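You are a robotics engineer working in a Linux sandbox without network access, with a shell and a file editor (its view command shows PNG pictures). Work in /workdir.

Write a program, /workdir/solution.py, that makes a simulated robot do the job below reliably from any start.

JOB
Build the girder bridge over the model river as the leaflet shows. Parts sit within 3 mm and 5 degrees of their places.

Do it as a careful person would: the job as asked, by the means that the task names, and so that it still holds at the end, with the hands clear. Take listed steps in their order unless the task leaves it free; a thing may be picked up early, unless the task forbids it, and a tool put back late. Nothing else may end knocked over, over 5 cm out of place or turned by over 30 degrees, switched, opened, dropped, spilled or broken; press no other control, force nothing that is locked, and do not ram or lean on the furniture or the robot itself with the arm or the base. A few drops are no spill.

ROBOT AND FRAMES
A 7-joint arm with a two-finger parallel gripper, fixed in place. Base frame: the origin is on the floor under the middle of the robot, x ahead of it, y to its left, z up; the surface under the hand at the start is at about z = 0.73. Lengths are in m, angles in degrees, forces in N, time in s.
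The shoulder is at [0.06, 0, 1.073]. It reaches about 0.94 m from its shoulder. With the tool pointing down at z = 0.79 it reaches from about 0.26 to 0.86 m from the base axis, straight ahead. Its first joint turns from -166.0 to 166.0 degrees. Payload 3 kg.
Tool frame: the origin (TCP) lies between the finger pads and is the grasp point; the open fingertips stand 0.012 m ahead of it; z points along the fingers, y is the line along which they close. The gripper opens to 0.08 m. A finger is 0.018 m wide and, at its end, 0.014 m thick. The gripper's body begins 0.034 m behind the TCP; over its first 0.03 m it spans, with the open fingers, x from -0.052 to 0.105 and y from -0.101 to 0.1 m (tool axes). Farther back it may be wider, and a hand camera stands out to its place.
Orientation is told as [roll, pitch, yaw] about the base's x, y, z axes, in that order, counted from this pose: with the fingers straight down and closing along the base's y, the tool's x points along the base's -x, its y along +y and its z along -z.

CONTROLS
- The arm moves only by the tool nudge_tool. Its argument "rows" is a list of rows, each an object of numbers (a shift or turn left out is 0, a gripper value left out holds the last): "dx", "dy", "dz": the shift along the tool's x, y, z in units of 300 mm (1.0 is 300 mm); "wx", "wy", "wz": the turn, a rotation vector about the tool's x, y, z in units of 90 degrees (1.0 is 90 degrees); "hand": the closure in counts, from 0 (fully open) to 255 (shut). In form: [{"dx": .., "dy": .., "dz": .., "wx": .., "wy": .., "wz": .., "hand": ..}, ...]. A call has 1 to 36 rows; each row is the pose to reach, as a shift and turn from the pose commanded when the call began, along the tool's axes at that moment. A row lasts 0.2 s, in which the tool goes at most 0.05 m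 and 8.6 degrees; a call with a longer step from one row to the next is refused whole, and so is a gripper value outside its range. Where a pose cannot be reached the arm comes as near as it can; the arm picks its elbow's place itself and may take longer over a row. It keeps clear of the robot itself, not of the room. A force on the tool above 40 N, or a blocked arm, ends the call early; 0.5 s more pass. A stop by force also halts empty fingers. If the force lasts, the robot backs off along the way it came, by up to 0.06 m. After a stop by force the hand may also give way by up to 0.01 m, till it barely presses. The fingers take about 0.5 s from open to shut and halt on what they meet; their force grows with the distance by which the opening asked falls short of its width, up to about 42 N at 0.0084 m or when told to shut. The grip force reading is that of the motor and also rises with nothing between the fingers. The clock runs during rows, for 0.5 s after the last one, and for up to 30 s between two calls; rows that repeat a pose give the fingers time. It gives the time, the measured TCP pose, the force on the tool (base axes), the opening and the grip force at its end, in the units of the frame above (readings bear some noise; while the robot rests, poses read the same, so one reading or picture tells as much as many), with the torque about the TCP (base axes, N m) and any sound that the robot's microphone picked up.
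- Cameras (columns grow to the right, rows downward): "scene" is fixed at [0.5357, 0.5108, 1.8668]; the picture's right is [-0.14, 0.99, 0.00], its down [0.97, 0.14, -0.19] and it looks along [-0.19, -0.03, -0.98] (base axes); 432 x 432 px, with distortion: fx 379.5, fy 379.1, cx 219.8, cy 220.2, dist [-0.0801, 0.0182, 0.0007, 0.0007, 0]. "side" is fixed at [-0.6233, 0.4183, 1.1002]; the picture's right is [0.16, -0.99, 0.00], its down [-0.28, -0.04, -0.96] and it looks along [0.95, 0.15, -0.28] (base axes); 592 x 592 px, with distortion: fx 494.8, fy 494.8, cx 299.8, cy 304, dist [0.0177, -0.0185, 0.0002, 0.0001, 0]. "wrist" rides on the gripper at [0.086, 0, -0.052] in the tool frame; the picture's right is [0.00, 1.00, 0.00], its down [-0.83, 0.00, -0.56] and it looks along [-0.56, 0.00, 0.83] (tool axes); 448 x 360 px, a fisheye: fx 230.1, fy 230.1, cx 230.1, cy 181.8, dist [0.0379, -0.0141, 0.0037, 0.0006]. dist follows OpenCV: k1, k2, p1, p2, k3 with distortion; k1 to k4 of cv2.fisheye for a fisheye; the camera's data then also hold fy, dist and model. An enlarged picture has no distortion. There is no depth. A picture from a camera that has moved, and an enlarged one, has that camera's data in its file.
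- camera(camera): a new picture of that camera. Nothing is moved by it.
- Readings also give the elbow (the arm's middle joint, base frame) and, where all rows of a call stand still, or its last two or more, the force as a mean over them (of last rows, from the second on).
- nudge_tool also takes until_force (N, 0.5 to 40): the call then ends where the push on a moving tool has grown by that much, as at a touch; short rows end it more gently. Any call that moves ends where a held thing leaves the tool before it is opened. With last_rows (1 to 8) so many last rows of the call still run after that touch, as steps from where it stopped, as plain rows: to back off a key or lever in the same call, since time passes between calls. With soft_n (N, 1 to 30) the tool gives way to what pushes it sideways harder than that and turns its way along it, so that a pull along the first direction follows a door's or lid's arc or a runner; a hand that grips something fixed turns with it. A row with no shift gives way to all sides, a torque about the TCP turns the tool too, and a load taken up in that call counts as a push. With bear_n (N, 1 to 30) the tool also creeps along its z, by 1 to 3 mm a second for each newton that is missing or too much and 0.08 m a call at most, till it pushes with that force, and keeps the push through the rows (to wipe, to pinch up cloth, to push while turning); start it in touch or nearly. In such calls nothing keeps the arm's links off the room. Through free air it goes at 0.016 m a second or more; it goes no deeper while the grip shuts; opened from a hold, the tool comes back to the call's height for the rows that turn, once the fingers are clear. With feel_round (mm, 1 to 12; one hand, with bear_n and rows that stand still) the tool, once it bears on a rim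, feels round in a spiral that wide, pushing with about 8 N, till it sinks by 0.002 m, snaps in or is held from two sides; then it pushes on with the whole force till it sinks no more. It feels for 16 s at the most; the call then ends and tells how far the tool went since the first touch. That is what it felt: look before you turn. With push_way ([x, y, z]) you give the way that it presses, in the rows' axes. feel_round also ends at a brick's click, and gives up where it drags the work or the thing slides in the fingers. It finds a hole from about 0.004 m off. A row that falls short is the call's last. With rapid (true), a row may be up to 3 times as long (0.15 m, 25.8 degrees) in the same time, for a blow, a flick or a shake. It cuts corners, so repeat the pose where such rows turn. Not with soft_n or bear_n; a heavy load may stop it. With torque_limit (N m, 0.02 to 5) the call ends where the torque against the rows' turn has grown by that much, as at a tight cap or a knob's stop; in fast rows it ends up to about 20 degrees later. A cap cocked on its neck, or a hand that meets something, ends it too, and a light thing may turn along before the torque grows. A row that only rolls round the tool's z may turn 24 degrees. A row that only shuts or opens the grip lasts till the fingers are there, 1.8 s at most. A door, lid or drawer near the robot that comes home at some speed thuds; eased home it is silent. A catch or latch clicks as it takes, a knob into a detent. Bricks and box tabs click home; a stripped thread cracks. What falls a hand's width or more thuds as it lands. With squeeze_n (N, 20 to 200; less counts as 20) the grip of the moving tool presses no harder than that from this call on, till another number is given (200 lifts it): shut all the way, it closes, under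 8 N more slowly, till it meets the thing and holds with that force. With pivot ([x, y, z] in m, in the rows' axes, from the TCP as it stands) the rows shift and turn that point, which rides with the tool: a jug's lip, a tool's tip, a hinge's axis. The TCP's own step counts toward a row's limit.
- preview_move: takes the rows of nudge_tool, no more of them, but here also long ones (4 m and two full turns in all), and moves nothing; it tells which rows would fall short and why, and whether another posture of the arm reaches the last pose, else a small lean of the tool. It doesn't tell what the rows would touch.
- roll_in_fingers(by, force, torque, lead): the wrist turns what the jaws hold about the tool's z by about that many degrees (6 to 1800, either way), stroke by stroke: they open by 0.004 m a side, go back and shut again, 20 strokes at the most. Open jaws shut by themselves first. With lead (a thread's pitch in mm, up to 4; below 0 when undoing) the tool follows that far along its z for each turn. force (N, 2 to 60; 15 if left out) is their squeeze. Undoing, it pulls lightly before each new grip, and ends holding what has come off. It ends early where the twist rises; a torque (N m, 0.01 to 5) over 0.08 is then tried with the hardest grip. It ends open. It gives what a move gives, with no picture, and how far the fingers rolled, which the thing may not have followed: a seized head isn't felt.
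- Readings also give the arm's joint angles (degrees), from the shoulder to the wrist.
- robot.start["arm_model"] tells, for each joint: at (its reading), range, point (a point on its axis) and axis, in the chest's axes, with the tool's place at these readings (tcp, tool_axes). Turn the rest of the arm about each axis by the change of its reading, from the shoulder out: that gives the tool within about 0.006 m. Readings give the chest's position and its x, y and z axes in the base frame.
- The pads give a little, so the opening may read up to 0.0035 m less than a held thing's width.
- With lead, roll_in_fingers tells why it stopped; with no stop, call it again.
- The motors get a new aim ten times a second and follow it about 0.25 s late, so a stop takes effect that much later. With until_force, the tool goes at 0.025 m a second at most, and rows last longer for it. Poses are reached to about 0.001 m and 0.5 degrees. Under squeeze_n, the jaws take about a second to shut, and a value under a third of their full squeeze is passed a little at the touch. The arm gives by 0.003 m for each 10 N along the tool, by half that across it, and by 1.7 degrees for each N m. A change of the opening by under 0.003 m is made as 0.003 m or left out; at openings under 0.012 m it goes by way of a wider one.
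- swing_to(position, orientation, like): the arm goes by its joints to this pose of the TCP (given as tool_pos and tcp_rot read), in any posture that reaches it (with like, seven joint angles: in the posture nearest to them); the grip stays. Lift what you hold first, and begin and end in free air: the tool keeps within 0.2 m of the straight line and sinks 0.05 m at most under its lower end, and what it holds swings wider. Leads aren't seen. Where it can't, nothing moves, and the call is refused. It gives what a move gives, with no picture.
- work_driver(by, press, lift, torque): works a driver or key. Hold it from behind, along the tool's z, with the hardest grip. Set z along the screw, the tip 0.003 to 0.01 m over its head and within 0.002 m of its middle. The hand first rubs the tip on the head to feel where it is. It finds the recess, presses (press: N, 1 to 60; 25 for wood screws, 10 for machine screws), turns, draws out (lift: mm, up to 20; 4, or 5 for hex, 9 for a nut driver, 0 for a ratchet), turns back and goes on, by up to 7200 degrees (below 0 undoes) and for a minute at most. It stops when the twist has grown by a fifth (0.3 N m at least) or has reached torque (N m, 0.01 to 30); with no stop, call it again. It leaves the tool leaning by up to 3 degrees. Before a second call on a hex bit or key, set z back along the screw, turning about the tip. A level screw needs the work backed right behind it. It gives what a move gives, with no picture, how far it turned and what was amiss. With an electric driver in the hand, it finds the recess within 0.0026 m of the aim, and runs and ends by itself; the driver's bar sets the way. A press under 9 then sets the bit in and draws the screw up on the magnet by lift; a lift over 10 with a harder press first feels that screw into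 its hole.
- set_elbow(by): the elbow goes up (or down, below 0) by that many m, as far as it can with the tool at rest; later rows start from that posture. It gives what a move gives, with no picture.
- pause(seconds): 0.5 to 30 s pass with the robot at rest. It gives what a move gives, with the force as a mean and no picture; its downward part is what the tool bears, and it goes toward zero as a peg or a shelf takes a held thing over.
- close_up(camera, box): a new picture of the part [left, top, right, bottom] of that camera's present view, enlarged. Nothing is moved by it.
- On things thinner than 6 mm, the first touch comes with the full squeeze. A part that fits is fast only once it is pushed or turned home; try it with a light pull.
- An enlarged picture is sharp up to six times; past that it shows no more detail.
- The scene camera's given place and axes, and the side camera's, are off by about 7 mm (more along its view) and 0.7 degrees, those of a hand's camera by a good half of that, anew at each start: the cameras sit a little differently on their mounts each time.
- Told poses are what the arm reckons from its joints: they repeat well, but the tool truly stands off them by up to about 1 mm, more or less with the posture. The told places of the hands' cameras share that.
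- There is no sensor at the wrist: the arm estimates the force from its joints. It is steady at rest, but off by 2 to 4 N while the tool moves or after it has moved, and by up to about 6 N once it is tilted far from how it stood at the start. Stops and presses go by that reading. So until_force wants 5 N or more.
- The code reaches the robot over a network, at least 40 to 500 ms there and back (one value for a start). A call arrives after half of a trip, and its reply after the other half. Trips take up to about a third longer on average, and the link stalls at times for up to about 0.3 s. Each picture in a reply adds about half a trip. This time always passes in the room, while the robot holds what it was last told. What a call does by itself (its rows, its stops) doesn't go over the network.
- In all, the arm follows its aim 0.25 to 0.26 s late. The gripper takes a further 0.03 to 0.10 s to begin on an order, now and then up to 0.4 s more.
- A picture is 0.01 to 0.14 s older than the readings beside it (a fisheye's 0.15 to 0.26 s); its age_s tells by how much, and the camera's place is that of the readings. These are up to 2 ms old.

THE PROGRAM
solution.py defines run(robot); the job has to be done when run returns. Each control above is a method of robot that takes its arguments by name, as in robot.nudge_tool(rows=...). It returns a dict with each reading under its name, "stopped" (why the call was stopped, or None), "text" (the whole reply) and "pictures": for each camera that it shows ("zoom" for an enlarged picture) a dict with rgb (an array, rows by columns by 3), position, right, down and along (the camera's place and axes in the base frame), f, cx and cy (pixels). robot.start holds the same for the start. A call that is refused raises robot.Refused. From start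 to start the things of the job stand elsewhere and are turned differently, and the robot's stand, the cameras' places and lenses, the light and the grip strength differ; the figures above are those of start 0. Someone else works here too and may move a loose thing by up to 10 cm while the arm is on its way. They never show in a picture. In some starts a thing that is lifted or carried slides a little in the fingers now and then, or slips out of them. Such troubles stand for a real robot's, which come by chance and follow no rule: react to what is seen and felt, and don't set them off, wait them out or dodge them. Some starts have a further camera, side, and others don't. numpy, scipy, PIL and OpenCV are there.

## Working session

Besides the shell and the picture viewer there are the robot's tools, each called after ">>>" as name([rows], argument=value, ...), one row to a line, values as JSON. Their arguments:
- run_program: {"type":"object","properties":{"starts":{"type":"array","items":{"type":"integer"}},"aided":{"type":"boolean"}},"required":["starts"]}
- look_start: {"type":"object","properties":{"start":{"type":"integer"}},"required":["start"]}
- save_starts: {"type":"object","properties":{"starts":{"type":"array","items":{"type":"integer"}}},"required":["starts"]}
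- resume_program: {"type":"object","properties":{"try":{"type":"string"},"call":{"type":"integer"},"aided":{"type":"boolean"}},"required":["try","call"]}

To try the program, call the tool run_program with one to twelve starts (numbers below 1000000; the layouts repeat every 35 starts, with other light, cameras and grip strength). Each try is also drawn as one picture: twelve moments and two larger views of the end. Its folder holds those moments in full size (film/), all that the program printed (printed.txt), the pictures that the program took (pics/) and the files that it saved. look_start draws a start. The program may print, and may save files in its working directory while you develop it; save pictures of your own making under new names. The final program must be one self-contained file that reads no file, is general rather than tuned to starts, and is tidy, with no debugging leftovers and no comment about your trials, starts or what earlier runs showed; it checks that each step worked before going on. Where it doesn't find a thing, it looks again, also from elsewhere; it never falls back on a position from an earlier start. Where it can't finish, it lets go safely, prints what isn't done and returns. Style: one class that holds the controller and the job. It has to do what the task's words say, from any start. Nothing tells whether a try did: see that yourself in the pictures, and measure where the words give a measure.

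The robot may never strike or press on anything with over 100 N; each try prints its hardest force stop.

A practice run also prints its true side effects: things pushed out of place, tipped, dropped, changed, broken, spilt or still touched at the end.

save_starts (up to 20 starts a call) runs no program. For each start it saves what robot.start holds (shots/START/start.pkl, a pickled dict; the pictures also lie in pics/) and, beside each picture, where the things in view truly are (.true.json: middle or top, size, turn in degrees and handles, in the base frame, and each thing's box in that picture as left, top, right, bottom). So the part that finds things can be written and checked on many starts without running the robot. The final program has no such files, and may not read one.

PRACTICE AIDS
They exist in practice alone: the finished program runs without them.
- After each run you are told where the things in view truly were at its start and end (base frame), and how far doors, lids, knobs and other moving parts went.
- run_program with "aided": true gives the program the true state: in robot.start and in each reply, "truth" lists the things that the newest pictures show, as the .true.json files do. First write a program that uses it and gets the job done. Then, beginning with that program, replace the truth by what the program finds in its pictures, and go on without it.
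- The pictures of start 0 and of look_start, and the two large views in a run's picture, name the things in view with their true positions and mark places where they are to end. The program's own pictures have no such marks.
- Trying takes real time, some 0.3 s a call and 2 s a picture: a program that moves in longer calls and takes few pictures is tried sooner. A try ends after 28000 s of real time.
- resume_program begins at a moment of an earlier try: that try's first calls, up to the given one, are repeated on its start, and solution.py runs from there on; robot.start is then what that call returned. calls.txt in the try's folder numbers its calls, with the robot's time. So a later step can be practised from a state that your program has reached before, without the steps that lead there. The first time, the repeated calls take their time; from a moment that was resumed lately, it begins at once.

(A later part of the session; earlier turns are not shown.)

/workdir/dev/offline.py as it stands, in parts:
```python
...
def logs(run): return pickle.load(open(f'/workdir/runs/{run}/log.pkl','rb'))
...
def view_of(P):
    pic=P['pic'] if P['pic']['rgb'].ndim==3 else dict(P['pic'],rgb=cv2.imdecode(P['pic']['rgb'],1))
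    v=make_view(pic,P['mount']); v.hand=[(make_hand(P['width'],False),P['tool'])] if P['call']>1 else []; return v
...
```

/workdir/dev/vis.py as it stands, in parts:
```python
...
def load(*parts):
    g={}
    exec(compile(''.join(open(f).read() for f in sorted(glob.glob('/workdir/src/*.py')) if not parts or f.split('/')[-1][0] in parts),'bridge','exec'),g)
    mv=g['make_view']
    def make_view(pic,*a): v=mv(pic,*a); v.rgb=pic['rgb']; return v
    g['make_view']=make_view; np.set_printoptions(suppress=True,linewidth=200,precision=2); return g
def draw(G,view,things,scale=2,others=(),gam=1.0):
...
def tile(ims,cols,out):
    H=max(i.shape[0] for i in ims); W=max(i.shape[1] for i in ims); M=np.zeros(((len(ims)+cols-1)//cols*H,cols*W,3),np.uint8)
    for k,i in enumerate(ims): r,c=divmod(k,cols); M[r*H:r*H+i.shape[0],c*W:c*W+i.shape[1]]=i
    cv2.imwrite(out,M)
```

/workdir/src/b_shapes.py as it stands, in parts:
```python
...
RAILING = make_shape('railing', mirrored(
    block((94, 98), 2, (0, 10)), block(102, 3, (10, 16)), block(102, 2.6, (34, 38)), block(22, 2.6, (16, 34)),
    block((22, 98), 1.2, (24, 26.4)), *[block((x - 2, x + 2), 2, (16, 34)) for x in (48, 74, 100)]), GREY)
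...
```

```bash
cd /workdir && sed -n 401,900p src/e_main.py
```

```text
        picks, drops = part.pose @ poses, np.array(goals)[:, None] @ poses
        turning = abs(twist_of(picks) - twist_of(self.tool)) + abs(twist_of(picks) - twist_of(drops))
        tried = sum(abs(picks - tool)[:, :3].dot([40, 40, 40, 1]).sum(1) < 20 for tool in self.failed_grasps)
        costs = grasp_costs + 3 * tried + strain(picks) + strain(drops) + turning / 600 + np.reshape(extras, (-1, 1))
        slack = shift(z=1.3 if part.shape is TRACK else 0)

        @cache
        def fingers_room(k):
            return max((min(room(make_hand(widths[k] + 2 * side), [picks[k], backed(picks[k], 30)], around), 0) - loss,
                        widths[k] + 2 * side) for side, loss in ((7, 0), (3.5, 0.3)) if widths[k] + 2 * side <= 80)

        plans, limit, tries = [], 25, 0
        for index in np.argsort(costs, axis=None):
            goal, k = divmod(index, len(poses))
            if costs[goal, k] > limit or tries > 800:
                break
            spare, opening = fingers_room(k)
            if spare > -3:
                drop, tries = slack @ drops[goal, k], tries + 1
                tight = min(room(make_hand(widths[k] + 6), [drop, backed(drop, 30)], elsewhere), 0)
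                if tight > -3:
                    plans.append(Record(cost=costs[goal, k] - spare - tight, part=part, goal=goals[goal], step=None,
                                        rough=False, grasp=poses[k], width=widths[k], opening=opening))
                    limit = min(limit, plans[-1].cost + 0.7)
        return sorted(plans, key=lambda plan: plan.cost)

    def berths(self, part, attitudes):
        """Free places on the boards where a part can be put down with one of these rolls and pitches."""
        shape, obstacles, places = part.shape, self.obstacles(part), []
        if shape.name in HOLDERS and attitudes == [(0, 0)]:
            poses = [board @ HOLDERS[shape.name] @ half for board in self.boards for half in HALF_TURNS]
            return [pose for pose in poses if all(gap(pose, other.pose)[0] > 20 for other in self.loose)]
        post = make_solid([block(25, 25, (11, 100))])
        spots = [board @ shift(x, y) for board in self.boards for x in (-70, 0, 70) for y in (-100, -50, 0)]
        spots.sort(key=lambda spot: gap(spot, part.pose)[0] / 20 + np.linalg.norm(spot[:3, 3] - SHOULDER) / 10
                   - clearance(boxes_of([(post, spot)]), obstacles, 80).min())
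        for attitude in attitudes:
            rest = resting(shape, *attitude, 8.4)
            poses = [spot @ turn(Z, angle) @ rest for spot in spots for angle in range(0, 360, 45)]
            places += [pose for pose in poses
                       if clearance(boxes_of([(shape, shift(z=12) @ pose)]), obstacles).min() > 11][:16]
        return places

    def plans_by_berth(self, part, goals, roll):
        """Grasps that put a part down where it can be taken to a goal: upright, or on its end if it has fallen."""
        berths = self.berths(part, [(0, 90), (0, -90)] if roll else [(0, 0)])
        lying, upright, onward = part.pose, grasps(part.shape, 0), []
        for part.pose in berths:
            onward.append(min((plan.cost for plan in self.plans(part, goals, upright)), default=np.inf))
        part.pose = lying
        return self.plans(part, berths, grasps(part.shape, roll), np.add(onward, 3))

    def plans_to_clear(self, part):
        """Grasps that merely take a part to a free place, as it lies."""
        roll, plans = roll_of(part.pose), []
        berths = self.berths(part, [(roll, 0)])
        for angle in range(int(round(roll / 15)) * 15 - 30, int(round(roll / 15)) * 15 + 31, 15):
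            plans += self.plans(part, berths, grasps(part.shape, angle), 10 + abs(angle - roll) / 15)
        for plan in plans:
            plan.rough = True
        return plans

    def plan_for(self, part, step):
        """The next transfer of a part on its way into the bridge, or None."""
        goals = [self.base @ step.place @ half for half in HALF_TURNS]
        roll = 0 if abs(part.pose[2, 0]) > 0.9 else 90 * round(roll_of(part.pose) / 90)
        plans = [] if roll else self.plans(part, goals, grasps(part.shape, 0))
        for plan in plans:
            plan.step = step
        if all(plan.cost > 8 for plan in plans):
            plans += self.plans_by_berth(part, goals, roll)
        if all(plan.cost > 18 for plan in plans):
            plans += self.plans_to_clear(part)
        for plan in sorted(plans, key=lambda plan: plan.cost + 8 * plan.rough)[:10]:
            pick, drop = part.pose @ plan.grasp, plan.goal @ plan.grasp
            if self.reachable([raised(pick, 80), pick, raised(pick, 100), raised(drop, 50), drop]):
                return plan
        return None

    # ------------------------------------------------------------ handling

    def locate(self, part, views):
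        """Corrects a loose part's pose from close pictures; tells whether it is still there."""
        shape, others = part.shape, self.things(part)
        steps = [(0, 0), (0, 3), (0, -3)] + [(x, 0) for x in (4.5, -4.5, 9, -9, 18, -18)]
        best = best_fit(shape, [part.pose @ shift(*step) for step in steps], views, LYING, others=others)
        if best.count < 100 or best.match < (0.35 if best.colour > 0.3 else 0.55):
            return False
        part.pose, level = best.pose, settled(shape, best.pose)
        if level is not None:
            result = fit(shape, level, views, (5, 5, 0.3, 0.1, 0.1, 5), 1.5, others=others)
            if result.support > 0.9 * best.support:
                part.pose = result.pose
        return True

    def approach(self, step):
        """Brings the open hand over a part for this step; gives the plan for it."""
        parts = sorted((part for part in self.loose if part.shape is step.shape),
                       key=lambda part: gap(part.pose, self.base @ step.place)[0] / 2000 - part.pose[2, 2])
        for part in parts:
            self.focus = part.pose
            for _ in range(4):
                plan, expected = self.plan_for(part, step), part.pose
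                if plan is None:
                    break
                views = [self.look_aside(expected @ plan.grasp, plan.opening)]
                self.travel(self.above(backed(expected @ plan.grasp, 55)))
                if not self.locate(part, views + [self.photograph(NEAR)]):
                    self.failed_grasps.append(expected @ plan.grasp)
                    raise RuntimeError(f'the {part.shape.name} is not where it was')
                if max(gap(expected, part.pose)) < 4:
                    return plan
        raise RuntimeError(f'there is no way to grip the {step.shape.name}')

    def pick(self, plan):
        part = plan.part
        tool = part.pose @ plan.grasp
        self.go(blend(self.tool, backed(tool, 45)))
        self.failed_grasps.append(tool)
        if self.feel_to(tool) > 2.5:
            raise RuntimeError(f'the fingers met something beside the {part.shape.name}')
        self.follow([self.tool] * 2, 0, squeeze_n=40)
        if self.opening < 2.5 or not (plan.rough or -4 < self.opening - plan.width < 2.5):
            raise RuntimeError(f'the fingers did not close on the {part.shape.name}')
        self.failed_grasps.pop()
        self.loose, pose = without(self.loose, part), inv(self.tool) @ part.pose
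        self.held = Record(shape=part.shape, pose=pose if plan.rough else squared(pose, plan.grasp), rough=plan.rough,
                           grip=plan.grasp[:3, 3], origin=part.pose)
        self.go(blend(self.tool, raised(self.tool, 22), 8))

    def check_hold(self, view):
        """Measures how the held part sits in the fingers, where it may have slid; tells whether it could."""
        held = self.held
        for slides in (product((0, 5, -5, 10, -10), (0, 4), (0, 5, -5)),
                       product((0, 6, -6, 12, -12, 18, -18), (0, 5), (0, 7, -7, 14, -14, 21, -21))):
            starts = [self.tool @ shift(x, 0, z) @ turn(Y, pitch) @ held.pose for x, z, pitch in slides]
            best = best_fit(held.shape, starts, [view], IN_FINGERS, axes=self.tool)
            if best.match > 0.5:
                break
        if best.match < 0.35:
            return False
        # The jaws centre what they hold, which shows where their middle truly is.
        aside = shift(y=apply(inv(self.tool) @ best.pose, held.grip)[1] * (abs(held.pose[1, 1]) > 0.99))
        self.tool, self.offset = self.tool @ aside, self.offset @ aside
        self.camera_on_hand = inv(aside) @ self.camera_on_hand
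        held.pose = inv(self.tool) @ best.pose
        return True

    def let_go(self):
        """Opens the fingers as wide as there is room for, and draws them back."""
        obstacles, self.held, away = self.obstacles(), None, backed(self.tool, 55)
        openings = [min(round(self.opening) + play, 80) for play in (7, 12, 20)]
        opening = max(openings, key=lambda width: min(room(make_hand(width), [self.tool], obstacles), 0) + width / 50)
        self.follow([self.tool] * 2, opening)
        self.go(blend(self.tool, away, 14))

    def build_in(self, step, goal):
        """Lowers the held part into its place, lets go, and checks that it sits right."""
        place, self.focus = inv(self.base) @ goal, goal

        def aim(height):
            return shift(z=height) @ self.base @ place @ inv(self.held.pose)

        def measure():
            view = self.photograph(NEAR)
            if not self.check_hold(view):
                raise RuntimeError(f'the {step.shape.name} cannot be made out in the fingers')
            return self.check_base([view])

        def seated(left):
            if left < 1.5:
                return True
            measure()
            distance, angle = gap(self.tool @ self.held.pose, self.base @ place)
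            return distance < 3.6 and angle < 1.5

        self.travel(aim(step.depth + 10))
        if not measure():
            raise RuntimeError('the base is not where it was')
        for _ in range(4):
            for _ in range(3):
                self.feel_to(aim(step.depth + 4))
                measure()
                distance, angle = gap(self.tool, aim(step.depth + 4))
                if distance < 1.5 and angle < 0.7:
                    break
            self.follow([aim(step.depth + 2)] * 2)
            if seated(self.feel_to(aim(0.6))):
                break
            self.go(blend(self.tool, shift(z=step.depth + 2) @ self.tool, 8))
        else:
            raise RuntimeError(f'the {step.shape.name} does not go home')
        tool = self.tool
        self.let_go()
        self.built.append(self.pending.pop(0))
        if not self.sits_right(step, [self.photograph(NEAR), self.look_aside(tool)]):
            raise RuntimeError(f'the {step.shape.name} does not seem to sit right')

    def set_down(self, goal):
        """Puts the held part down on a board: by sight as far as it shows, then by touch."""
        self.focus = goal
        self.travel(goal @ inv(self.held.pose))
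        seen = not self.held.rough and self.check_hold(self.photograph(NEAR))
        tool = goal @ inv(self.held.pose)
        self.feel_to(shift(z=18) @ tool)
        self.feel_to(shift(z=-2 if seen else -12) @ tool)
        part = Record(shape=self.held.shape, pose=self.tool @ self.held.pose, score=0.5, merit=0.1)
        self.let_go()
        self.loose.append(part)
        return seen

    def free_hand(self):
        """Puts down what the hand holds, opens it and takes it up, clear of everything."""
        if self.held:
            self.follow(blend(self.tool, raised(self.tool, 15), 8))
            part = Record(shape=self.held.shape, pose=self.tool @ self.held.pose)
            berths = self.berths(part, [(90 * round(roll_of(part.pose) / 90), 0)])
            plans = self.plans(part, berths, [np.zeros(1), [self.opening], inv(self.held.pose)[None]])
            self.set_down(plans[0].goal if plans else self.held.origin)
        elif self.opening > 2.5:
            self.follow([self.tool] * 2, self.opening + 7)
        self.follow(blend(self.tool, self.above(self.tool, TABLE + 170), 20))
        if strain(self.tool) > 1:
            self.follow(blend(self.tool, frame(0.2 * (SHOULDER - self.tool[:3, 3])) @ self.tool))

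    def recover(self):
        """After a mishap: frees the hand and looks at the place where it happened."""
        spot, holding = self.focus[:3, 3], self.held is not None
        self.free_hand()
        if holding:
            self.rescan(self.focus[:3, 3], 200)
        self.rescan(spot, 200)

    def advance(self):
        """Takes the next part one transfer nearer to its place."""
        step = self.pending[0]
        if not any(part.shape is step.shape for part in self.loose):
            return self.search(step.shape)
        plan = self.approach(step)
        self.pick(plan)
        if plan.step:
            self.build_in(step, plan.goal)
        elif not self.set_down(plan.goal):
            self.rescan(plan.goal[:3, 3], 200)
        if not self.pending:
            self.inspect(self.look_twice(self.base[:3, 3], 340))

    def build(self):
        action, troubles = self.advance, 0
        for _ in range(6 * len(STEPS)):
            try:
                action()
                action = self.advance
            except (RuntimeError, self.robot.Refused) as trouble:
                action, troubles = self.recover, troubles + 1
                print(f'Trouble: {trouble}.')
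            if troubles > MOST_TROUBLES or (not self.pending and action == self.advance):
                break

    def run(self):
        for stage in (lambda: (self.survey(), self.build()), self.free_hand):
            try:
                stage()
            except (RuntimeError, self.robot.Refused) as trouble:
                print(f'Stopped: {trouble}.')
        print('Not built in: ' + ', '.join(step.shape.name for step in self.pending) if self.pending
              else 'The bridge is built.')


def run(robot):
    BridgeBuilder(robot).run()
```

```bash
cd /workdir && cat dev/mk.sh dev/footer.py dev/offline.py dev/drops.py dev/exp_hold.py tmp/h1.py dev/sum.py dev/L.sh dev/tr.py dev/ed.py; ls runs | tail -30; ls; df -h . | tail -1
```

```text
#!/bin/bash
# mk.sh [final|extra-file]
cd /workdir
if [ "$1" = final ]; then cat src/*.py > solution.py; else cat src/*.py dev/footer.py $1 > solution.py; fi
python -m py_compile solution.py && wc -l solution.py


# ======== development logging ========
import pickle as _pk, time as _tm, sys as _sys, traceback as _tb
np.set_printoptions(suppress=True, linewidth=200, formatter={'float': lambda v: f'{v:.1f}'.replace('-0.0', '0.0').removesuffix('.0')})
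_LOG = open('log.txt', 'w', buffering=1); _PICS = []; _FITS = []; _T0 = _tm.time()
def _say(*a): print(f'[{_tm.time()-_T0:5.0f}]', *a, file=_LOG)
_mv = make_view
def make_view(picture, *a):
    v = _mv(picture, *a); v.id = len(_PICS) - 1; return v
def _ps(p):
    e = Rotation.from_matrix(p[:3, :3]).as_euler('xyz', degrees=True); return f'{p[:3,3].round(1)}{e.round(1)}'
class _Proxy:
    def __init__(s, r): s._r = r; s.start = r.start; s.Refused = r.Refused; s.n = 0; s.b = None
    def __getattr__(s, name):
        f = getattr(s._r, name)
        def call(**kw):
            r = f(**kw); s.n += 1
            if name == 'close_up':
                b = s.b
                _PICS.append(dict(pic=dict(r['pictures']['zoom'], rgb=cv2.imencode('.png', r['pictures']['zoom']['rgb'])[1]), call=s.n, truth=r.get('truth'), tool=camera_of(r['pictures']['zoom']) @ inv(b.camera_on_hand), width=b.opening, mount=b.mount.copy(), where=_sys._getframe(2).f_code.co_name, t=_tm.time()-_T0))
                _say(f'  #{s.n} pic {len(_PICS)-1} creep', step_of(inv(b.tool) @ _PICS[-1]['tool']) if kw['camera'] == 'wrist' else '')
            elif name == 'preview_move':
                if r.get('would fall short'): _say(f'  #{s.n} preview', r['text'][:300].replace('\n', ' '))
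            else:
                M = frame(np.multiply(r['tool_pos'], 1000), Rotation.from_euler('xyz', r['tcp_rot'], degrees=True).as_matrix() @ TOOL_DOWN)
                if 'rows' not in kw: s.C = M
                else: s.C = s.C @ pose_of(np.array([kw['rows'][-1].get(k, 0) for k in ('dx', 'dy', 'dz', 'wx', 'wy', 'wz')]) * ([300] * 3 + [90] * 3))
                e = step_of(inv(s.C) @ M)
                if r['stopped']: s.C = M
                _say(f"  #{s.n} {name[:5]} {len(kw.get('rows', []))} {[k[:5] for k in kw if k != 'rows']} t={r['t']}", M[:3, 3].round(1), r['tcp_rot'], 'e', e.round(1), 'F', np.round(r['wrist_force']), 'w', round(r['width'] * 1000, 1), 'q3', round(r['joint angles'][2]), (r['stopped'] or '')[:70])
            return r
        return call
def _state(b):
    return dict(base=None if b.base is None else b.base.copy(), boards=[p.copy() for p in b.boards], loose=[(p.shape.name, p.pose.copy()) for p in b.loose], built=[(s.shape.name, s.place) for s in b.built],
                held=b.held and (b.held.shape.name, b.held.pose.copy()), tool=b.tool.copy(), mount=b.mount.copy(), room=[(getattr(s, 'name', 'wall'), p) for s, p in b.room_things[1:]])
_fit = fit
def fit(shape, pose, views, *a, **k):
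    r = _fit(shape, pose, views, *a, **k)
    _FITS.append((views[-1].id, shape.name, r.pose, r.match, r.count, r.support, pose)); return r
_BEST = [None]; _bf = best_fit
def best_fit(shape, starts, *a, **k):
    r = _bf(shape, starts, *a, **k); _BEST[0] = (0, shape.name, r.pose, r.match, r.count, r.merit, starts[0]); return r
def _wrap(name):
    f = getattr(BridgeBuilder, name)
    def g(b, *a, **k):
        before = [(p.shape.name, p.pose) for p in b.loose]; n = len(_FITS); held = b.held and b.held.pose.copy(); base = None if b.base is None else b.base.copy()
        if name in ('search', 'set_down', 'recover', 'rescan'): _say('==', name, len(b.built))
        if name == 'advance': _say('== complete', b.pending[0].shape.name, len(b.built))
        try:
            r = f(b, *a, **k)
        except Exception as e:
            if not getattr(e, 'seen', 0): e.seen = 1; _say('!!', name, e, [round(float(x[3]), 2) for x in _FITS[n:]][:8])
            raise
        finally:
            if _PICS and name in ('locate', 'check_base', 'check_hold', 'sits_right', 'survey_board', 'calibrate', 'take_stock'): _PICS[-1]['state'] = _state(b)
        F = _FITS[n:]
        if name == 'advance': _FITS.clear()
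        pass; best = _BEST[0] if F else None
        if name == 'check_hold': _say('  hold', step_of(b.held.pose @ inv(held)), f'm={best[3]:.2f}/{best[5]:.2f} n={best[4]}')
        if name == 'check_base': _say('  base', step_of(inv(base) @ b.base), f'm={F[-1][3]:.2f}')
        if name in ('locate', 'sits_right') and best: _say(' ', name, best[1], r, step_of(inv(best[6]) @ best[2]), _ps(best[2]), f'm={best[3]:.2f}/{best[5]:.2f} n={best[4]}')
        if name == 'plan_for' and r: _say('  plan', f'{r.cost:.2f}', 'grasp', _ps(r.grasp), 'open', r.opening, 'direct' if r.step else 'clear' if r.rough else 'berth')
        if name == 'calibrate': _say('  mount', step_of(b.mount), _ps(b.base), f'm={F[-1][3]:.2f}')
        if name in ('survey', 'rescan'):
            for p in b.loose:
                if name == 'survey' or not any(n == p.shape.name and gap(q, p.pose)[0] < 4 for n, q in before): _say('  loose', p.shape.name, _ps(p.pose), round(getattr(p, 'score', 0), 2))
            if name == 'rescan':
                for t in _PICS[-1]['truth'] or []:
                    key = t['name'].split()[-1]
                    if key in ('pier', 'cap', 'girder', 'beam', 'railing', 'deck') and not any(np.linalg.norm(apply(q, s.middle) - np.multiply(t['centre'], 1000)) < 5 for s, q in b.things()): _say('  ?? UNKNOWN', key, t['centre'], t['yaw'], t['tilt'])
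            for s, p in (b.room_things[1:] + [(BOARD, p) for p in b.boards]) * (name == 'survey'): _say('  fixed', getattr(s, 'name', 'wall'), _ps(p))
        return r
    setattr(BridgeBuilder, name, g)
for _n in ('advance', 'search', 'rescan', 'set_down', 'recover', 'check_hold', 'check_base', 'locate', 'sits_right', 'plan_for', 'calibrate', 'survey', 'survey_board', 'take_stock', 'approach', 'pick', 'build_in', 'go'): _wrap(_n)
def run(robot):
    p = _Proxy(robot); b = p.b = BridgeBuilder(p); p.C = b.tool.copy()
    try:
        _DEV(b) if '_DEV' in globals() else b.run()
    except Exception:
        _say(_tb.format_exc()); print(_tb.format_exc()[-600:])
    finally:
        _pk.dump((_PICS, []), open('log.pkl', 'wb')); _say('end')
import sys; sys.path.insert(0,'/workdir/dev')
from vis import *; from truth import truth
G=load(); globals().update({k:v for k,v in G.items() if not k.startswith('__')})
NAMES={'stone pier':(PIER,90),'pier cap':(CAP,90),'cross beam':(BEAM,90),'plate girder':(GIRDER,0),'bridge railing':(RAILING,0),'track deck':(TRACK,0),'river base':(BASE,0)}
def true_pose(t):
    """approximate: tilt direction unknown"""
    sh,dy=NAMES[t['name']]; c=np.array(t['centre'])*1000
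    up=Y if t['tilt']>60 else Z
    p=shift(*c[:2])@turn(Z,t['yaw']+dy)@resting(sh,90*up[1],0,0)
    p[2,3]+=c[2]-apply(p,sh.middle)[2]
    return sh,p
class Fake:
    Refused=ValueError
    def __init__(s,i): s.start=pickle.load(open(f'/workdir/shots/{i}/start.pkl','rb'))
def world(i):
    b=BridgeBuilder(Fake(i)); T=truth(i); b.reachable=lambda tools:True
    for t in T:
        if t['name']=='river base': b.base=levelled(true_pose(t)[1])
        elif t['name'] in NAMES:
            sh,p=true_pose(t); b.loose.append(Record(shape=sh,pose=p,tilt=t['tilt'],score=.7))
            if sh is GIRDER: b.boards.append(board_under(p))
        elif 'leaflet' in t['name']:
            b.room_things.append((LEAFLET,shift(*np.array(t['centre'])*1000)@turn(Z,t['yaw'])@shift(0,-96.5,-133)@LEAFLET_LEAN))
    r=min(b.boards,key=lambda p:heading(p[:3,3]-SHOULDER))
    s=np.sign(r[:3,0]@(r[:3,3]-b.base[:3,3]))
    b.room_things.append((WALL,r@turn(Z,-90*s)@shift(0,270,0)))
    return b
def ps(p):
    return f'{p[:3,3].round(1)}{Rotation.from_matrix(p[:3,:3]).as_euler("xyz",degrees=True).round(0)}'
SH={s.name:s for s in (BASE,PIER,CAP,GIRDER,BEAM,TRACK,RAILING,BOARD,LEAFLET)}; SH['wall']=WALL
def logs(run): return pickle.load(open(f'/workdir/runs/{run}/log.pkl','rb'))
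def restore(st):
    b=BridgeBuilder(Fake(0)); b.reachable=lambda t:True; b.base=st['base']; b.boards=st['boards']; b.tool=st['tool']; b.mount=st['mount']
    b.loose=[Record(shape=SH[n],pose=p,score=.5) for n,p in st['loose']]; b.built=[s for s in STEPS if any(n==s.shape.name and np.allclose(p,s.place) for n,p in st['built'])]
    b.pending=[s for s in STEPS if not any(s is t for t in b.built)]
    b.room_things+=[(SH[n],p) for n,p in st['room']]
    if st['held']: b.held=Record(shape=SH[st['held'][0]],pose=st['held'][1])
    return b
def view_of(P):
    pic=P['pic'] if P['pic']['rgb'].ndim==3 else dict(P['pic'],rgb=cv2.imdecode(P['pic']['rgb'],1))
    v=make_view(pic,P['mount']); v.hand=[(make_hand(P['width'],False),P['tool'])] if P['call']>1 else []; return v
def show(run,ids,out='/workdir/tmp/a.png',cols=3,scale=1,fits=False,bare=False):
    ims=[]
    for r,i in ([(run,i) for i in ids] if run else ids):
        P,F=logs(r); v=view_of(P[i]); st=next((P[k]['state'] for k in list(range(i,len(P)))+list(range(i,0,-1)) if 'state' in P[k])); b=restore(st)
        T=[t for t in b.things() if t[0] is not BOARD]+(b.load(P[i]['tool']) if b.held else [])
        if fits: T=[(SH[f[1]],f[2],f'{f[3]:.2f}',(0,0,255)) for f in F if f[0]==i and f[1] in SH]
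        im=draw(G,v,[] if bare else T,scale,others=[] if fits else T); cv2.putText(im,f'{r} {i} {P[i]["where"]}',(3,12),0,.4,(0,255,255)); ims.append(im)
    tile(ims,cols,out)
if __name__=='__main__':
  for i in map(int,sys.argv[1:]) if sys.argv[1:] else range(35):
    b=world(i); out=[]; t0=time.time()
    for step in STEPS:
        for n in range(4):
            c=[p for p in b.loose if p.shape is step.shape]
            if not c: out.append('none'); b.built.append(step); break
            part=max(c,key=lambda part: part.pose[2, 2] - gap(part.pose, b.base @ step.place)[0] / 2000)
            plan=b.plan_for(part,step)
            if not plan: out.append(f'FAIL:{step.shape.name}'); b.loose=[p for p in b.loose if p is not part]; b.built.append(step); break
            b.tool=plan.goal@plan.grasp
            pitch=np.degrees(np.arccos(-b.tool[2,2]))
            out.append(f'{step.shape.name[:2]}{"" if plan.step else "S"}:{plan.cost:.1f}'+(f'/p{pitch:.0f}' if pitch>1 else ''))
            if plan.step: b.loose=[p for p in b.loose if p is not part]; b.built.append(step); break
            part.pose=plan.goal
    print(i,' '.join(out),f'{time.time()-t0:.0f}s',flush=True)

# ======== practice: deliberate drops ========
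_rng = np.random.default_rng(int(1e4 * abs(_tm.time() % 10)))
_DROPPED = set(); _P = 0.45
_go = BridgeBuilder.go
def _drop_go(b, poses, opening=None):
    names = [_sys._getframe(k).f_code.co_name for k in range(1, 5)]
    n = len(b.built)
    if b.held and 'travel' in names and 'build_in' in names and n not in _DROPPED:
        _DROPPED.add(n)
        if _rng.random() < _P * (1.6 if b.held.shape.name in HOLDERS else 1):
            k = int(_rng.integers(1, len(poses) + 1)); name = b.held.shape.name
            pre = poses[:max(k - 6, 0)]
            if pre: b.follow(pre)
            seq = poses[len(pre):k + 2]; rows = rows_of(b.tool, seq); rows[max(len(rows) - 3, 0)]['hand'] = 255 * (1 - (b.opening + 10) / 80)
            b.held = None; b.note(b.robot.nudge_tool(rows=rows)); b.focus = b.tool
            _say('** DROP', name, k, len(poses)); raise RuntimeError(f'drop {name}')
    return _go(b, poses, opening)
BridgeBuilder.go = _drop_go

def _DEV(b):
    b.survey(); data=[]
    def shots(tag, shape, grasp):
        boxes=[NEAR,[55,10,405,360],[165,110,295,240],[165,0,295,130],[185,270,275,360]]
        end=apply(b.tool@b.held.pose, np.array([shape.high[0]*np.sign(b.held.pose[0,0]),0,38]))
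        ids=[]
        for box in boxes: b.photograph(box); ids.append(len(_PICS)-1)
        data.append(dict(tag=tag,name=shape.name,grasp=grasp,hold=b.held.pose.copy(),ids=ids)); _pk.dump(data,open('data.pkl','wb'))
    for shape,step,options in ((RAILING,STEPS[-1],[(28,0),(42,0),(56,0),(14,-12),(28,-12)]),(GIRDER,STEPS[4],[(0,0),(14,-12),(56,0)])):
        part=min((p for p in b.loose if p.shape is shape),key=lambda p:np.linalg.norm(p.pose[:3,3]-SHOULDER))
        for off,pitch in options:
            try:
                half=min(HALF_TURNS,key=lambda h:strain(part.pose@h@shift(off,0,30)@turn(X,180)))
                grasp=half@shift(off,0,30)@turn(X,180)@turn(Y,pitch); plan=Record(part=part,grasp=grasp,width=5.5,rough=False)
                views=[b.look_aside(part.pose@grasp,20)]; b.travel(b.above(backed(part.pose@grasp,55)))
                b.locate(part,views+[b.photograph(NEAR)]); b.pick(plan); origin=b.tool.copy()
                shots('pick',shape,(off,pitch))
                goal=min((b.base@step.place@h@inv(b.held.pose) for h in HALF_TURNS),key=strain)
                b.travel(goal); shots('base',shape,(off,pitch))
                b.travel(origin); b.go(blend(b.tool,origin)); b.feel_to(raised(origin,-21.5)); b.let_go(); b.loose.append(part)
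            except RuntimeError as e:
                _say('trouble',e); b.recover(); break
    # a girder laid flat, then taken up again
    part=min((p for p in b.loose if p.shape is GIRDER),key=lambda p:np.linalg.norm(p.pose[:3,3]-SHOULDER))
import sys; sys.path.insert(0,'/workdir/dev')
from offline import *
np.set_printoptions(precision=1)
for run in ('016_start109','016_start116','016_start119'):
    D=pickle.load(open(f'runs/{run}/data.pkl','rb')); P,_=logs(run)
    for d in D:
        sh=SH[d['name']]; V=[view_of(P[i]) for i in d['ids']]; tool=P[d['ids'][0]]['tool']; out=[]
        for vs in ([V[0]],[V[2],V[3]],[V[0],V[2],V[3]]):
            r=fit(sh,tool@d['hold'],vs,IN_FINGERS,1.5,tool); e=step_of(inv(tool@d['hold'])@r.pose)*np.sign(d['hold'][0,0])**np.array([1,0,0,0,1,0])
            out.append(f'{e[0]:5.1f}{e[2]:5.1f}{e[4]:5.1f} m{r.match:.2f} n{r.count:3d} |')
        print(run[-3:],d['name'][:4],d['tag'],f"{str(d['grasp']):10}",*out)
import sys,glob,re
for d in sorted(glob.glob(f'/workdir/runs/{sys.argv[1]}*'),key=lambda d:int(d.split('start')[-1])):
    L=open(d+'/log.txt').read().split('\n'); cur=''
    print('##',d.split('/')[-1],'layout',int(d.split('start')[-1])%35,L[-2][:8], open(d+'/printed.txt').read().strip().split('\n')[-1][:70])
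    n=0
    for i,l in enumerate(L):
        if '== complete' in l: cur=l.split('complete ')[1]
        if '!!' in l or 'Error' in l:
            n+=1
            if n<=int(sys.argv[2] if sys.argv[2:] else 4): print(f'   {i+1} [{cur}]',re.sub(r'np.float64|; the commanded.*one','',l[8:])[:150])
    if n>4: print('   ...',n)
#!/bin/bash
# L.sh run from,to : compact log
sed -n "$2p" runs/$1/log.txt | sed 's/ creep.*//; s/ e \[[^]]*\]//; s/ q3 [-0-9]*//; s/the force on the tool c.*/touch/' | cut -c9-170 | awk '/ pic /{printf "<%s>",$3; next} {print}'
# tr.py run name [from] : truth of a thing over the pictures, relative to the base
import sys; sys.path.insert(0,'/workdir/dev')
import pickle,numpy as np
P,_=pickle.load(open(f'/workdir/runs/{sys.argv[1]}/log.pkl','rb')); last={}
for i,p in enumerate(P):
    for t in p['truth'] or []:
        if t['name']=='river base': B=t
    if i<int((sys.argv[3:] or [0])[0]): continue
    for t in p['truth'] or []:
        if sys.argv[2] in t['name']:
            a=np.radians(B['yaw']); d=(np.array(t['centre'])-B['centre'])*1000
            s=f"[{d[0]*np.cos(a)+d[1]*np.sin(a):.1f} {-d[0]*np.sin(a)+d[1]*np.cos(a):.1f} {t['centre'][2]*1000:.1f}] yaw {(t['yaw']-B['yaw']+90)%180-90:.1f} tilt {t['tilt']}"
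            if s not in last: print(i,p['where'],s); last[s]=1
def sub(f,a,b):
    f='/workdir/'+(f if '/' in f else 'src/'+{'a':'a_head','b':'b_shapes','c':'c_vision','d':'d_plan','e':'e_main'}[f]+'.py'); s=open(f).read(); assert s.count(a)==1,(f,s.count(a),a); open(f,'w').write(s.replace(a,b))
def span(f,a,b,new):
    f='/workdir/'+(f if '/' in f else 'src/'+{'a':'a_head','b':'b_shapes','c':'c_vision','d':'d_plan','e':'e_main'}[f]+'.py'); s=open(f).read(); i=s.index(a); j=s.index(b,i+1) if b else len(s); open(f,'w').write(s[:i]+new+s[j:])
013_start10
013_start11
013_start12
013_start13
013_start2
013_start4
013_start5
013_start7
013_start9
014_start101
014_start72
014_start73
014_start74
014_start77
014_start78
014_start79
014_start80
014_start81
014_start82
014_start84
014_start91
015_start108
015_start109
015_start112
015_start114
015_start116
015_start119
016_start109
016_start116
016_start119
__pycache__
dev
pics
runs
shots
solution.py
src
src_v1
src_v2
start0
tmp
/dev/vda        252G  3.5G   78G   5% /
```

```bash
cd /workdir && cat dev/vis.py | head -40; python tmp/h1.py; cat > tmp/h2.py <<'E'
import sys; sys.path.insert(0,'/workdir/dev')
from offline import *
run='016_start109'
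D=pickle.load(open(f'runs/{run}/data.pkl','rb')); P,_=logs(run); ims=[]
for d in [D[1],D[3],D[5]]:
    for i in (d['ids'][0],d['ids'][2],d['ids'][3]):
        v=view_of(P[i]); ims.append(draw(G,v,[],1))
tile(ims,3,'tmp/a.png')
E
python tmp/h2.py
```

```text
import sys,pickle,cv2,numpy as np,time,glob
def load(*parts):
    g={}
    exec(compile(''.join(open(f).read() for f in sorted(glob.glob('/workdir/src/*.py')) if not parts or f.split('/')[-1][0] in parts),'bridge','exec'),g)
    mv=g['make_view']
    def make_view(pic,*a): v=mv(pic,*a); v.rgb=pic['rgb']; return v
    g['make_view']=make_view; np.set_printoptions(suppress=True,linewidth=200,precision=2); return g
def draw(G,view,things,scale=2,others=(),gam=1.0):
    im=cv2.resize((255*(view.rgb/255.)**gam).astype(np.uint8)[:,:,::-1],None,fx=scale,fy=scale,interpolation=cv2.INTER_CUBIC)
    for t in things:
        shape,pose=t[:2]; col=t[3] if len(t)>3 else (0,255,0)
        idx=G['visible_edges'](view,shape,pose,others)
        uv=(G['project'](view,G['apply'](pose,shape.points[idx]))[0]+.5)*scale-.5
        for u in uv: cv2.circle(im,(int(round(u[0]*8)),int(round(u[1]*8))),6,col,-1,cv2.LINE_AA,3)
        if len(t)>2 and len(uv): cv2.putText(im,t[2],tuple(int(v) for v in uv.mean(0)),0,.45,(255,0,255),1,cv2.LINE_AA)
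    return im
def tile(ims,cols,out):
    H=max(i.shape[0] for i in ims); W=max(i.shape[1] for i in ims); M=np.zeros(((len(ims)+cols-1)//cols*H,cols*W,3),np.uint8)
    for k,i in enumerate(ims): r,c=divmod(k,cols); M[r*H:r*H+i.shape[0],c*W:c*W+i.shape[1]]=i
    cv2.imwrite(out,M)
109 rail pick (28, 0)      0.1 -0.3 -0.2 m0.64 n248 |   1.4 -1.8 -1.8 m0.76 n131 |   0.2  0.7 -0.1 m0.69 n380 |
109 rail base (28, 0)      5.4 -2.4 -4.8 m0.60 n264 |   0.9  7.1  1.0 m0.80 n127 |   1.0  6.8  0.9 m0.56 n379 |
109 rail pick (42, 0)      0.8  1.8  0.0 m0.58 n239 |   0.2  0.6  0.1 m0.80 n 98 |   0.4  1.4  0.2 m0.65 n332 |
109 rail base (42, 0)      0.2  0.2 -0.0 m0.53 n246 |  -0.1 -0.7 -0.2 m0.78 n 98 |  -0.1 -0.4 -0.1 m0.59 n334 |
109 rail pick (56, 0)      0.4  1.5  0.4 m0.61 n237 |  -0.3  0.1  0.1 m0.79 n 84 |  -0.1  1.3  0.5 m0.67 n311 |
109 rail base (56, 0)     -0.3 -1.5 -0.5 m0.55 n252 |  -0.5 -0.2 -0.1 m0.79 n 84 |  -0.4 -0.1 -0.1 m0.60 n335 |
109 rail pick (14, -12)    0.7  1.3  0.0 m0.70 n224 |   1.2 -0.9 -0.9 m0.79 n135 |   0.6  1.0  0.1 m0.72 n361 |
109 rail base (14, -12)    1.1  1.7 -0.2 m0.56 n237 |   0.7  0.2 -0.1 m0.78 n149 |   0.6  0.2 -0.1 m0.53 n385 |
109 rail pick (28, -12)    0.1  1.5  0.0 m0.69 n211 |  -0.0  1.3  0.0 m0.78 n133 |   0.0  1.5  0.1 m0.72 n349 |
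109 rail base (28, -12)   -0.2  1.1  0.2 m0.54 n247 |  -0.3  1.6  0.5 m0.79 n121 |  -0.2  1.7  0.5 m0.62 n363 |
109 gird pick (0, 0)      -0.1  0.6  0.3 m0.57 n303 |   0.5  0.1 -0.6 m0.72 n137 |   0.1  0.6  0.1 m0.61 n443 |
109 gird base (0, 0)      -0.1  0.5  0.2 m0.60 n305 |   0.7  0.2 -0.7 m0.75 n137 |   0.3  0.6 -0.1 m0.63 n446 |
109 gird pick (14, -12)    1.3  0.7 -0.3 m0.52 n277 |   2.8 -3.0 -2.8 m0.70 n124 |   1.0  0.5 -0.3 m0.56 n403 |
109 gird base (14, -12)    1.6  1.0 -0.4 m0.53 n279 |   0.3 -0.4 -0.2 m0.80 n122 |   0.0  0.2  0.2 m0.61 n406 |
109 gird pick (56, 0)      1.0  0.1  0.1 m0.62 n261 |   1.1  1.5  0.5 m0.74 n116 |   0.9  0.1  0.0 m0.65 n376 |
109 gird base (56, 0)      0.9 -0.2 -0.0 m0.63 n266 |   0.9 -0.2 -0.0 m0.83 n117 |   0.9 -0.2 -0.0 m0.68 n385 |
116 rail pick (28, 0)      0.4  2.5  0.7 m0.76 n243 |   0.4  1.6  0.4 m0.81 n133 |   0.3  2.2  0.7 m0.77 n372 |
116 rail base (28, 0)      0.9  0.6 -0.3 m0.62 n251 |   0.2  3.2  1.0 m0.79 n125 |   0.1  0.9  0.5 m0.72 n367 |
116 gird pick (0, 0)       0.7  0.0  0.8 m0.64 n308 |   1.2 -0.3  0.2 m0.83 n143 |   0.8  0.1  0.8 m0.69 n455 |
116 gird base (0, 0)       0.7  0.0  0.9 m0.66 n309 |   1.1 -0.2  0.3 m0.84 n143 |   0.8  0.0  0.8 m0.71 n453 |
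116 gird pick (14, -12)    0.4  0.2  0.3 m0.59 n288 |   0.5 -0.4 -0.0 m0.82 n130 |   0.3  0.2  0.3 m0.65 n420 |
116 gird base (14, -12)    0.4  0.2  0.3 m0.64 n289 |   0.7 -0.4 -0.1 m0.89 n133 |   0.4  0.2  0.3 m0.71 n420 |
116 gird pick (56, 0)      0.8  0.8  0.3 m0.64 n257 |   0.7  0.3  0.0 m0.83 n116 |   0.7  0.5  0.2 m0.68 n373 |
116 gird base (56, 0)      0.7  0.7  0.3 m0.70 n257 |   0.8  0.7  0.2 m0.86 n116 |   0.7  0.6  0.2 m0.75 n373 |
119 rail pick (28, 0)      0.4  1.2  0.1 m0.72 n224 |   0.3  1.3  0.2 m0.78 n104 |   0.3  1.5  0.2 m0.74 n378 |
119 rail base (28, 0)      0.5 -0.9 -0.6 m0.71 n268 |   0.3  2.2  0.4 m0.85 n121 |   0.3  1.5  0.2 m0.75 n375 |
119 rail pick (42, 0)      0.8  2.7  0.4 m0.65 n220 |  -0.6 -0.4 -0.1 m0.81 n 90 |  -0.2  1.2  0.3 m0.68 n311 |
119 rail base (42, 0)     -0.5  0.3  0.3 m0.70 n233 |  -0.5  2.2  0.9 m0.83 n 89 |  -0.8  0.9  0.6 m0.72 n328 |
119 rail pick (56, 0)     -1.0  3.4  1.7 m0.64 n193 |  -0.3  5.8  2.3 m0.79 n 72 |  -0.9  3.6  1.7 m0.69 n263 |
119 rail base (56, 0)     -0.9  1.0  0.6 m0.66 n206 |   1.0  8.8  3.1 m0.73 n 70 |   0.1  5.8  2.2 m0.66 n266 |
119 rail pick (14, -12)    0.3  1.0 -0.1 m0.79 n288 |  -0.2 -0.1 -0.1 m0.84 n118 |  -0.2  0.6  0.1 m0.79 n386 |
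119 rail base (14, -12)    0.1  0.9 -0.2 m0.66 n265 |  -0.0  0.7 -0.1 m0.80 n 97 |  -0.0  0.9 -0.0 m0.70 n311 |
119 rail pick (28, -12)    0.6 -0.2 -0.4 m0.80 n253 |  -0.5  3.4  1.7 m0.85 n 91 |  -0.3  2.4  1.0 m0.78 n380 |
119 rail base (28, -12)    0.3  0.5  0.2 m0.70 n274 |  -0.3  3.5  1.7 m0.81 n 92 |  -0.2  3.0  1.5 m0.71 n311 |
119 gird pick (0, 0)      -0.5  0.2  0.7 m0.62 n201 |   0.2 -0.6 -0.4 m0.76 n 83 |  -0.1  0.1  0.2 m0.65 n291 |
119 gird base (0, 0)      -0.4  0.1  0.5 m0.67 n203 |   0.1 -0.4 -0.3 m0.85 n 86 |  -0.2  0.0  0.2 m0.71 n386 |
119 gird pick (14, -12)    0.1 -0.1  0.1 m0.58 n181 |   0.6 -1.5 -0.7 m0.69 n 64 |   0.0 -0.1  0.1 m0.61 n255 |
119 gird base (14, -12)    0.0 -0.2  0.1 m0.66 n193 |   0.6 -1.1 -0.2 m0.88 n 61 |  -1.4 -0.5  1.1 m0.47 n240 |
119 gird pick (56, 0)      0.0  0.2 -0.1 m0.61 n182 |   0.1 -0.1 -0.3 m0.79 n 92 |   0.1  0.1 -0.2 m0.67 n267 |
119 gird base (56, 0)     -0.1  0.1 -0.0 m0.72 n187 |   0.0 -0.2 -0.2 m0.88 n 94 |  -0.1  0.1 -0.1 m0.77 n279 |
```

View /workdir/tmp/a.png

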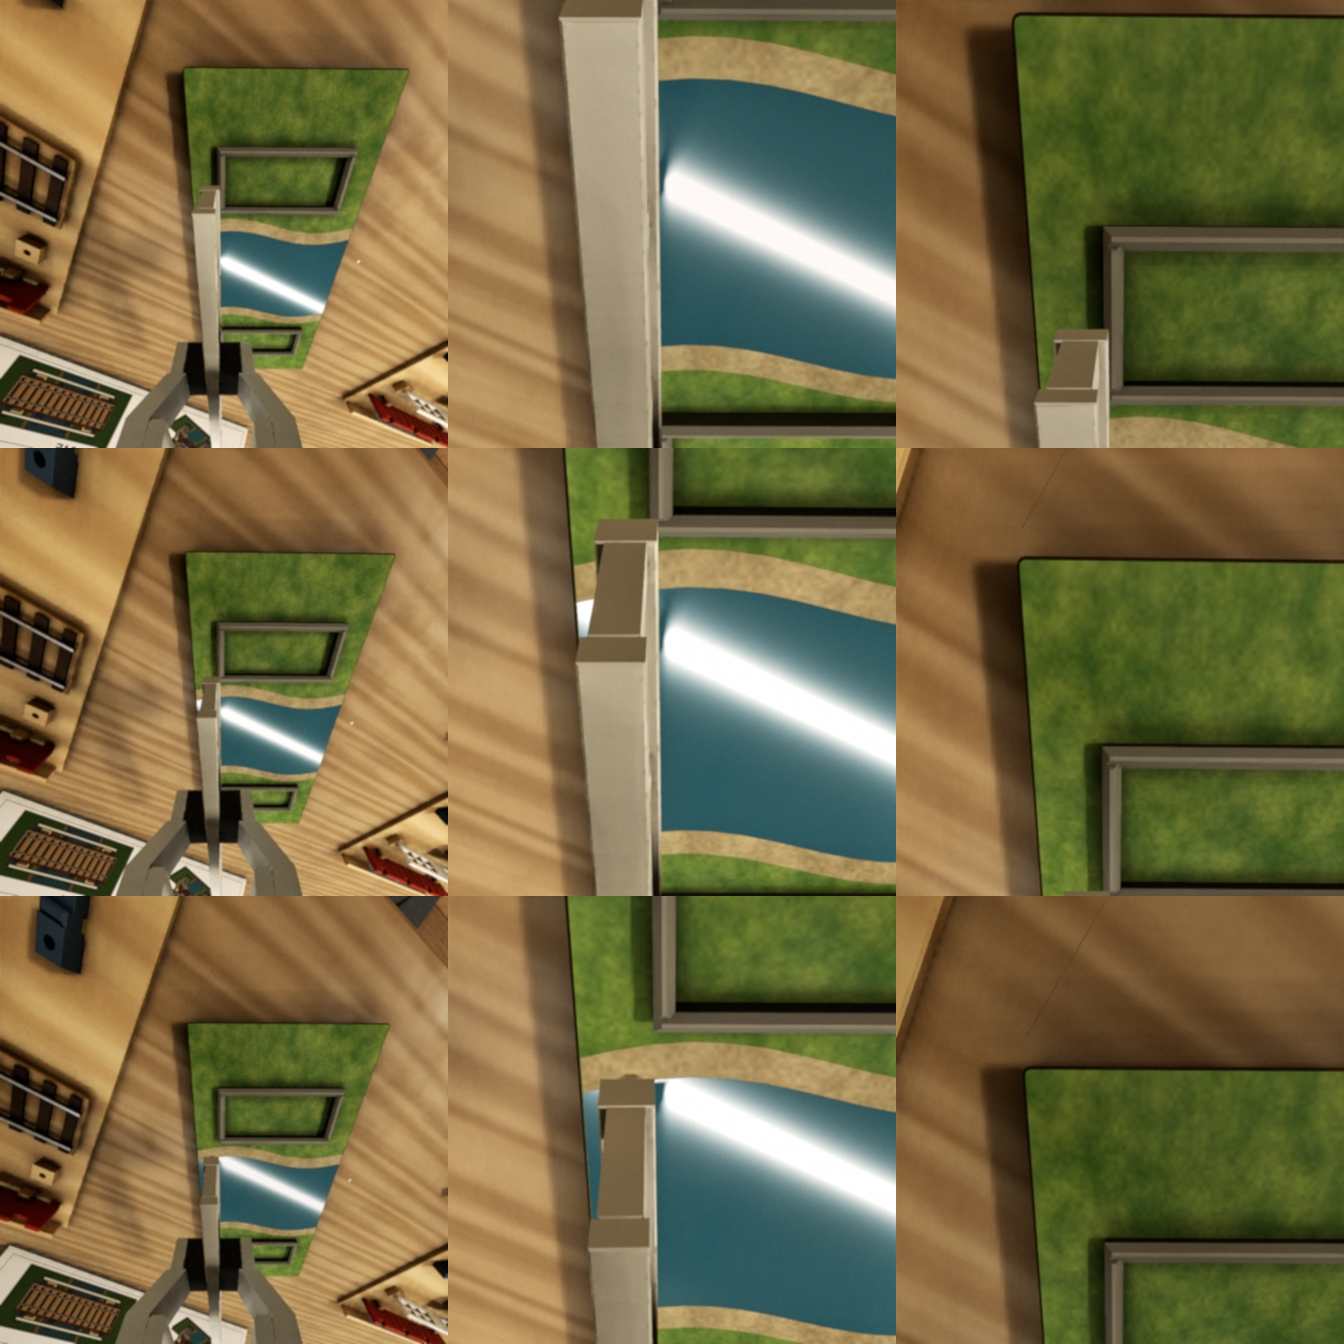

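```bash
cd /workdir && cat > tmp/h2.py <<'E'
import sys; sys.path.insert(0,'/workdir/dev')
from offline import *
ims=[]
for run,ks in (('016_start109',(3,5,9)),('016_start119',(3,5,9))):
    D=pickle.load(open(f'runs/{run}/data.pkl','rb')); P,_=logs(run)
    for k in ks:
        d=D[k]
        for i in (d['ids'][2],d['ids'][4]):
            v=view_of(P[i]); ims.append(draw(G,v,[(RAILING,P[i]['tool']@d['hold'])],1))
tile(ims,4,'tmp/a.png')
E
python tmp/h2.py
```

```text
(no output)
```

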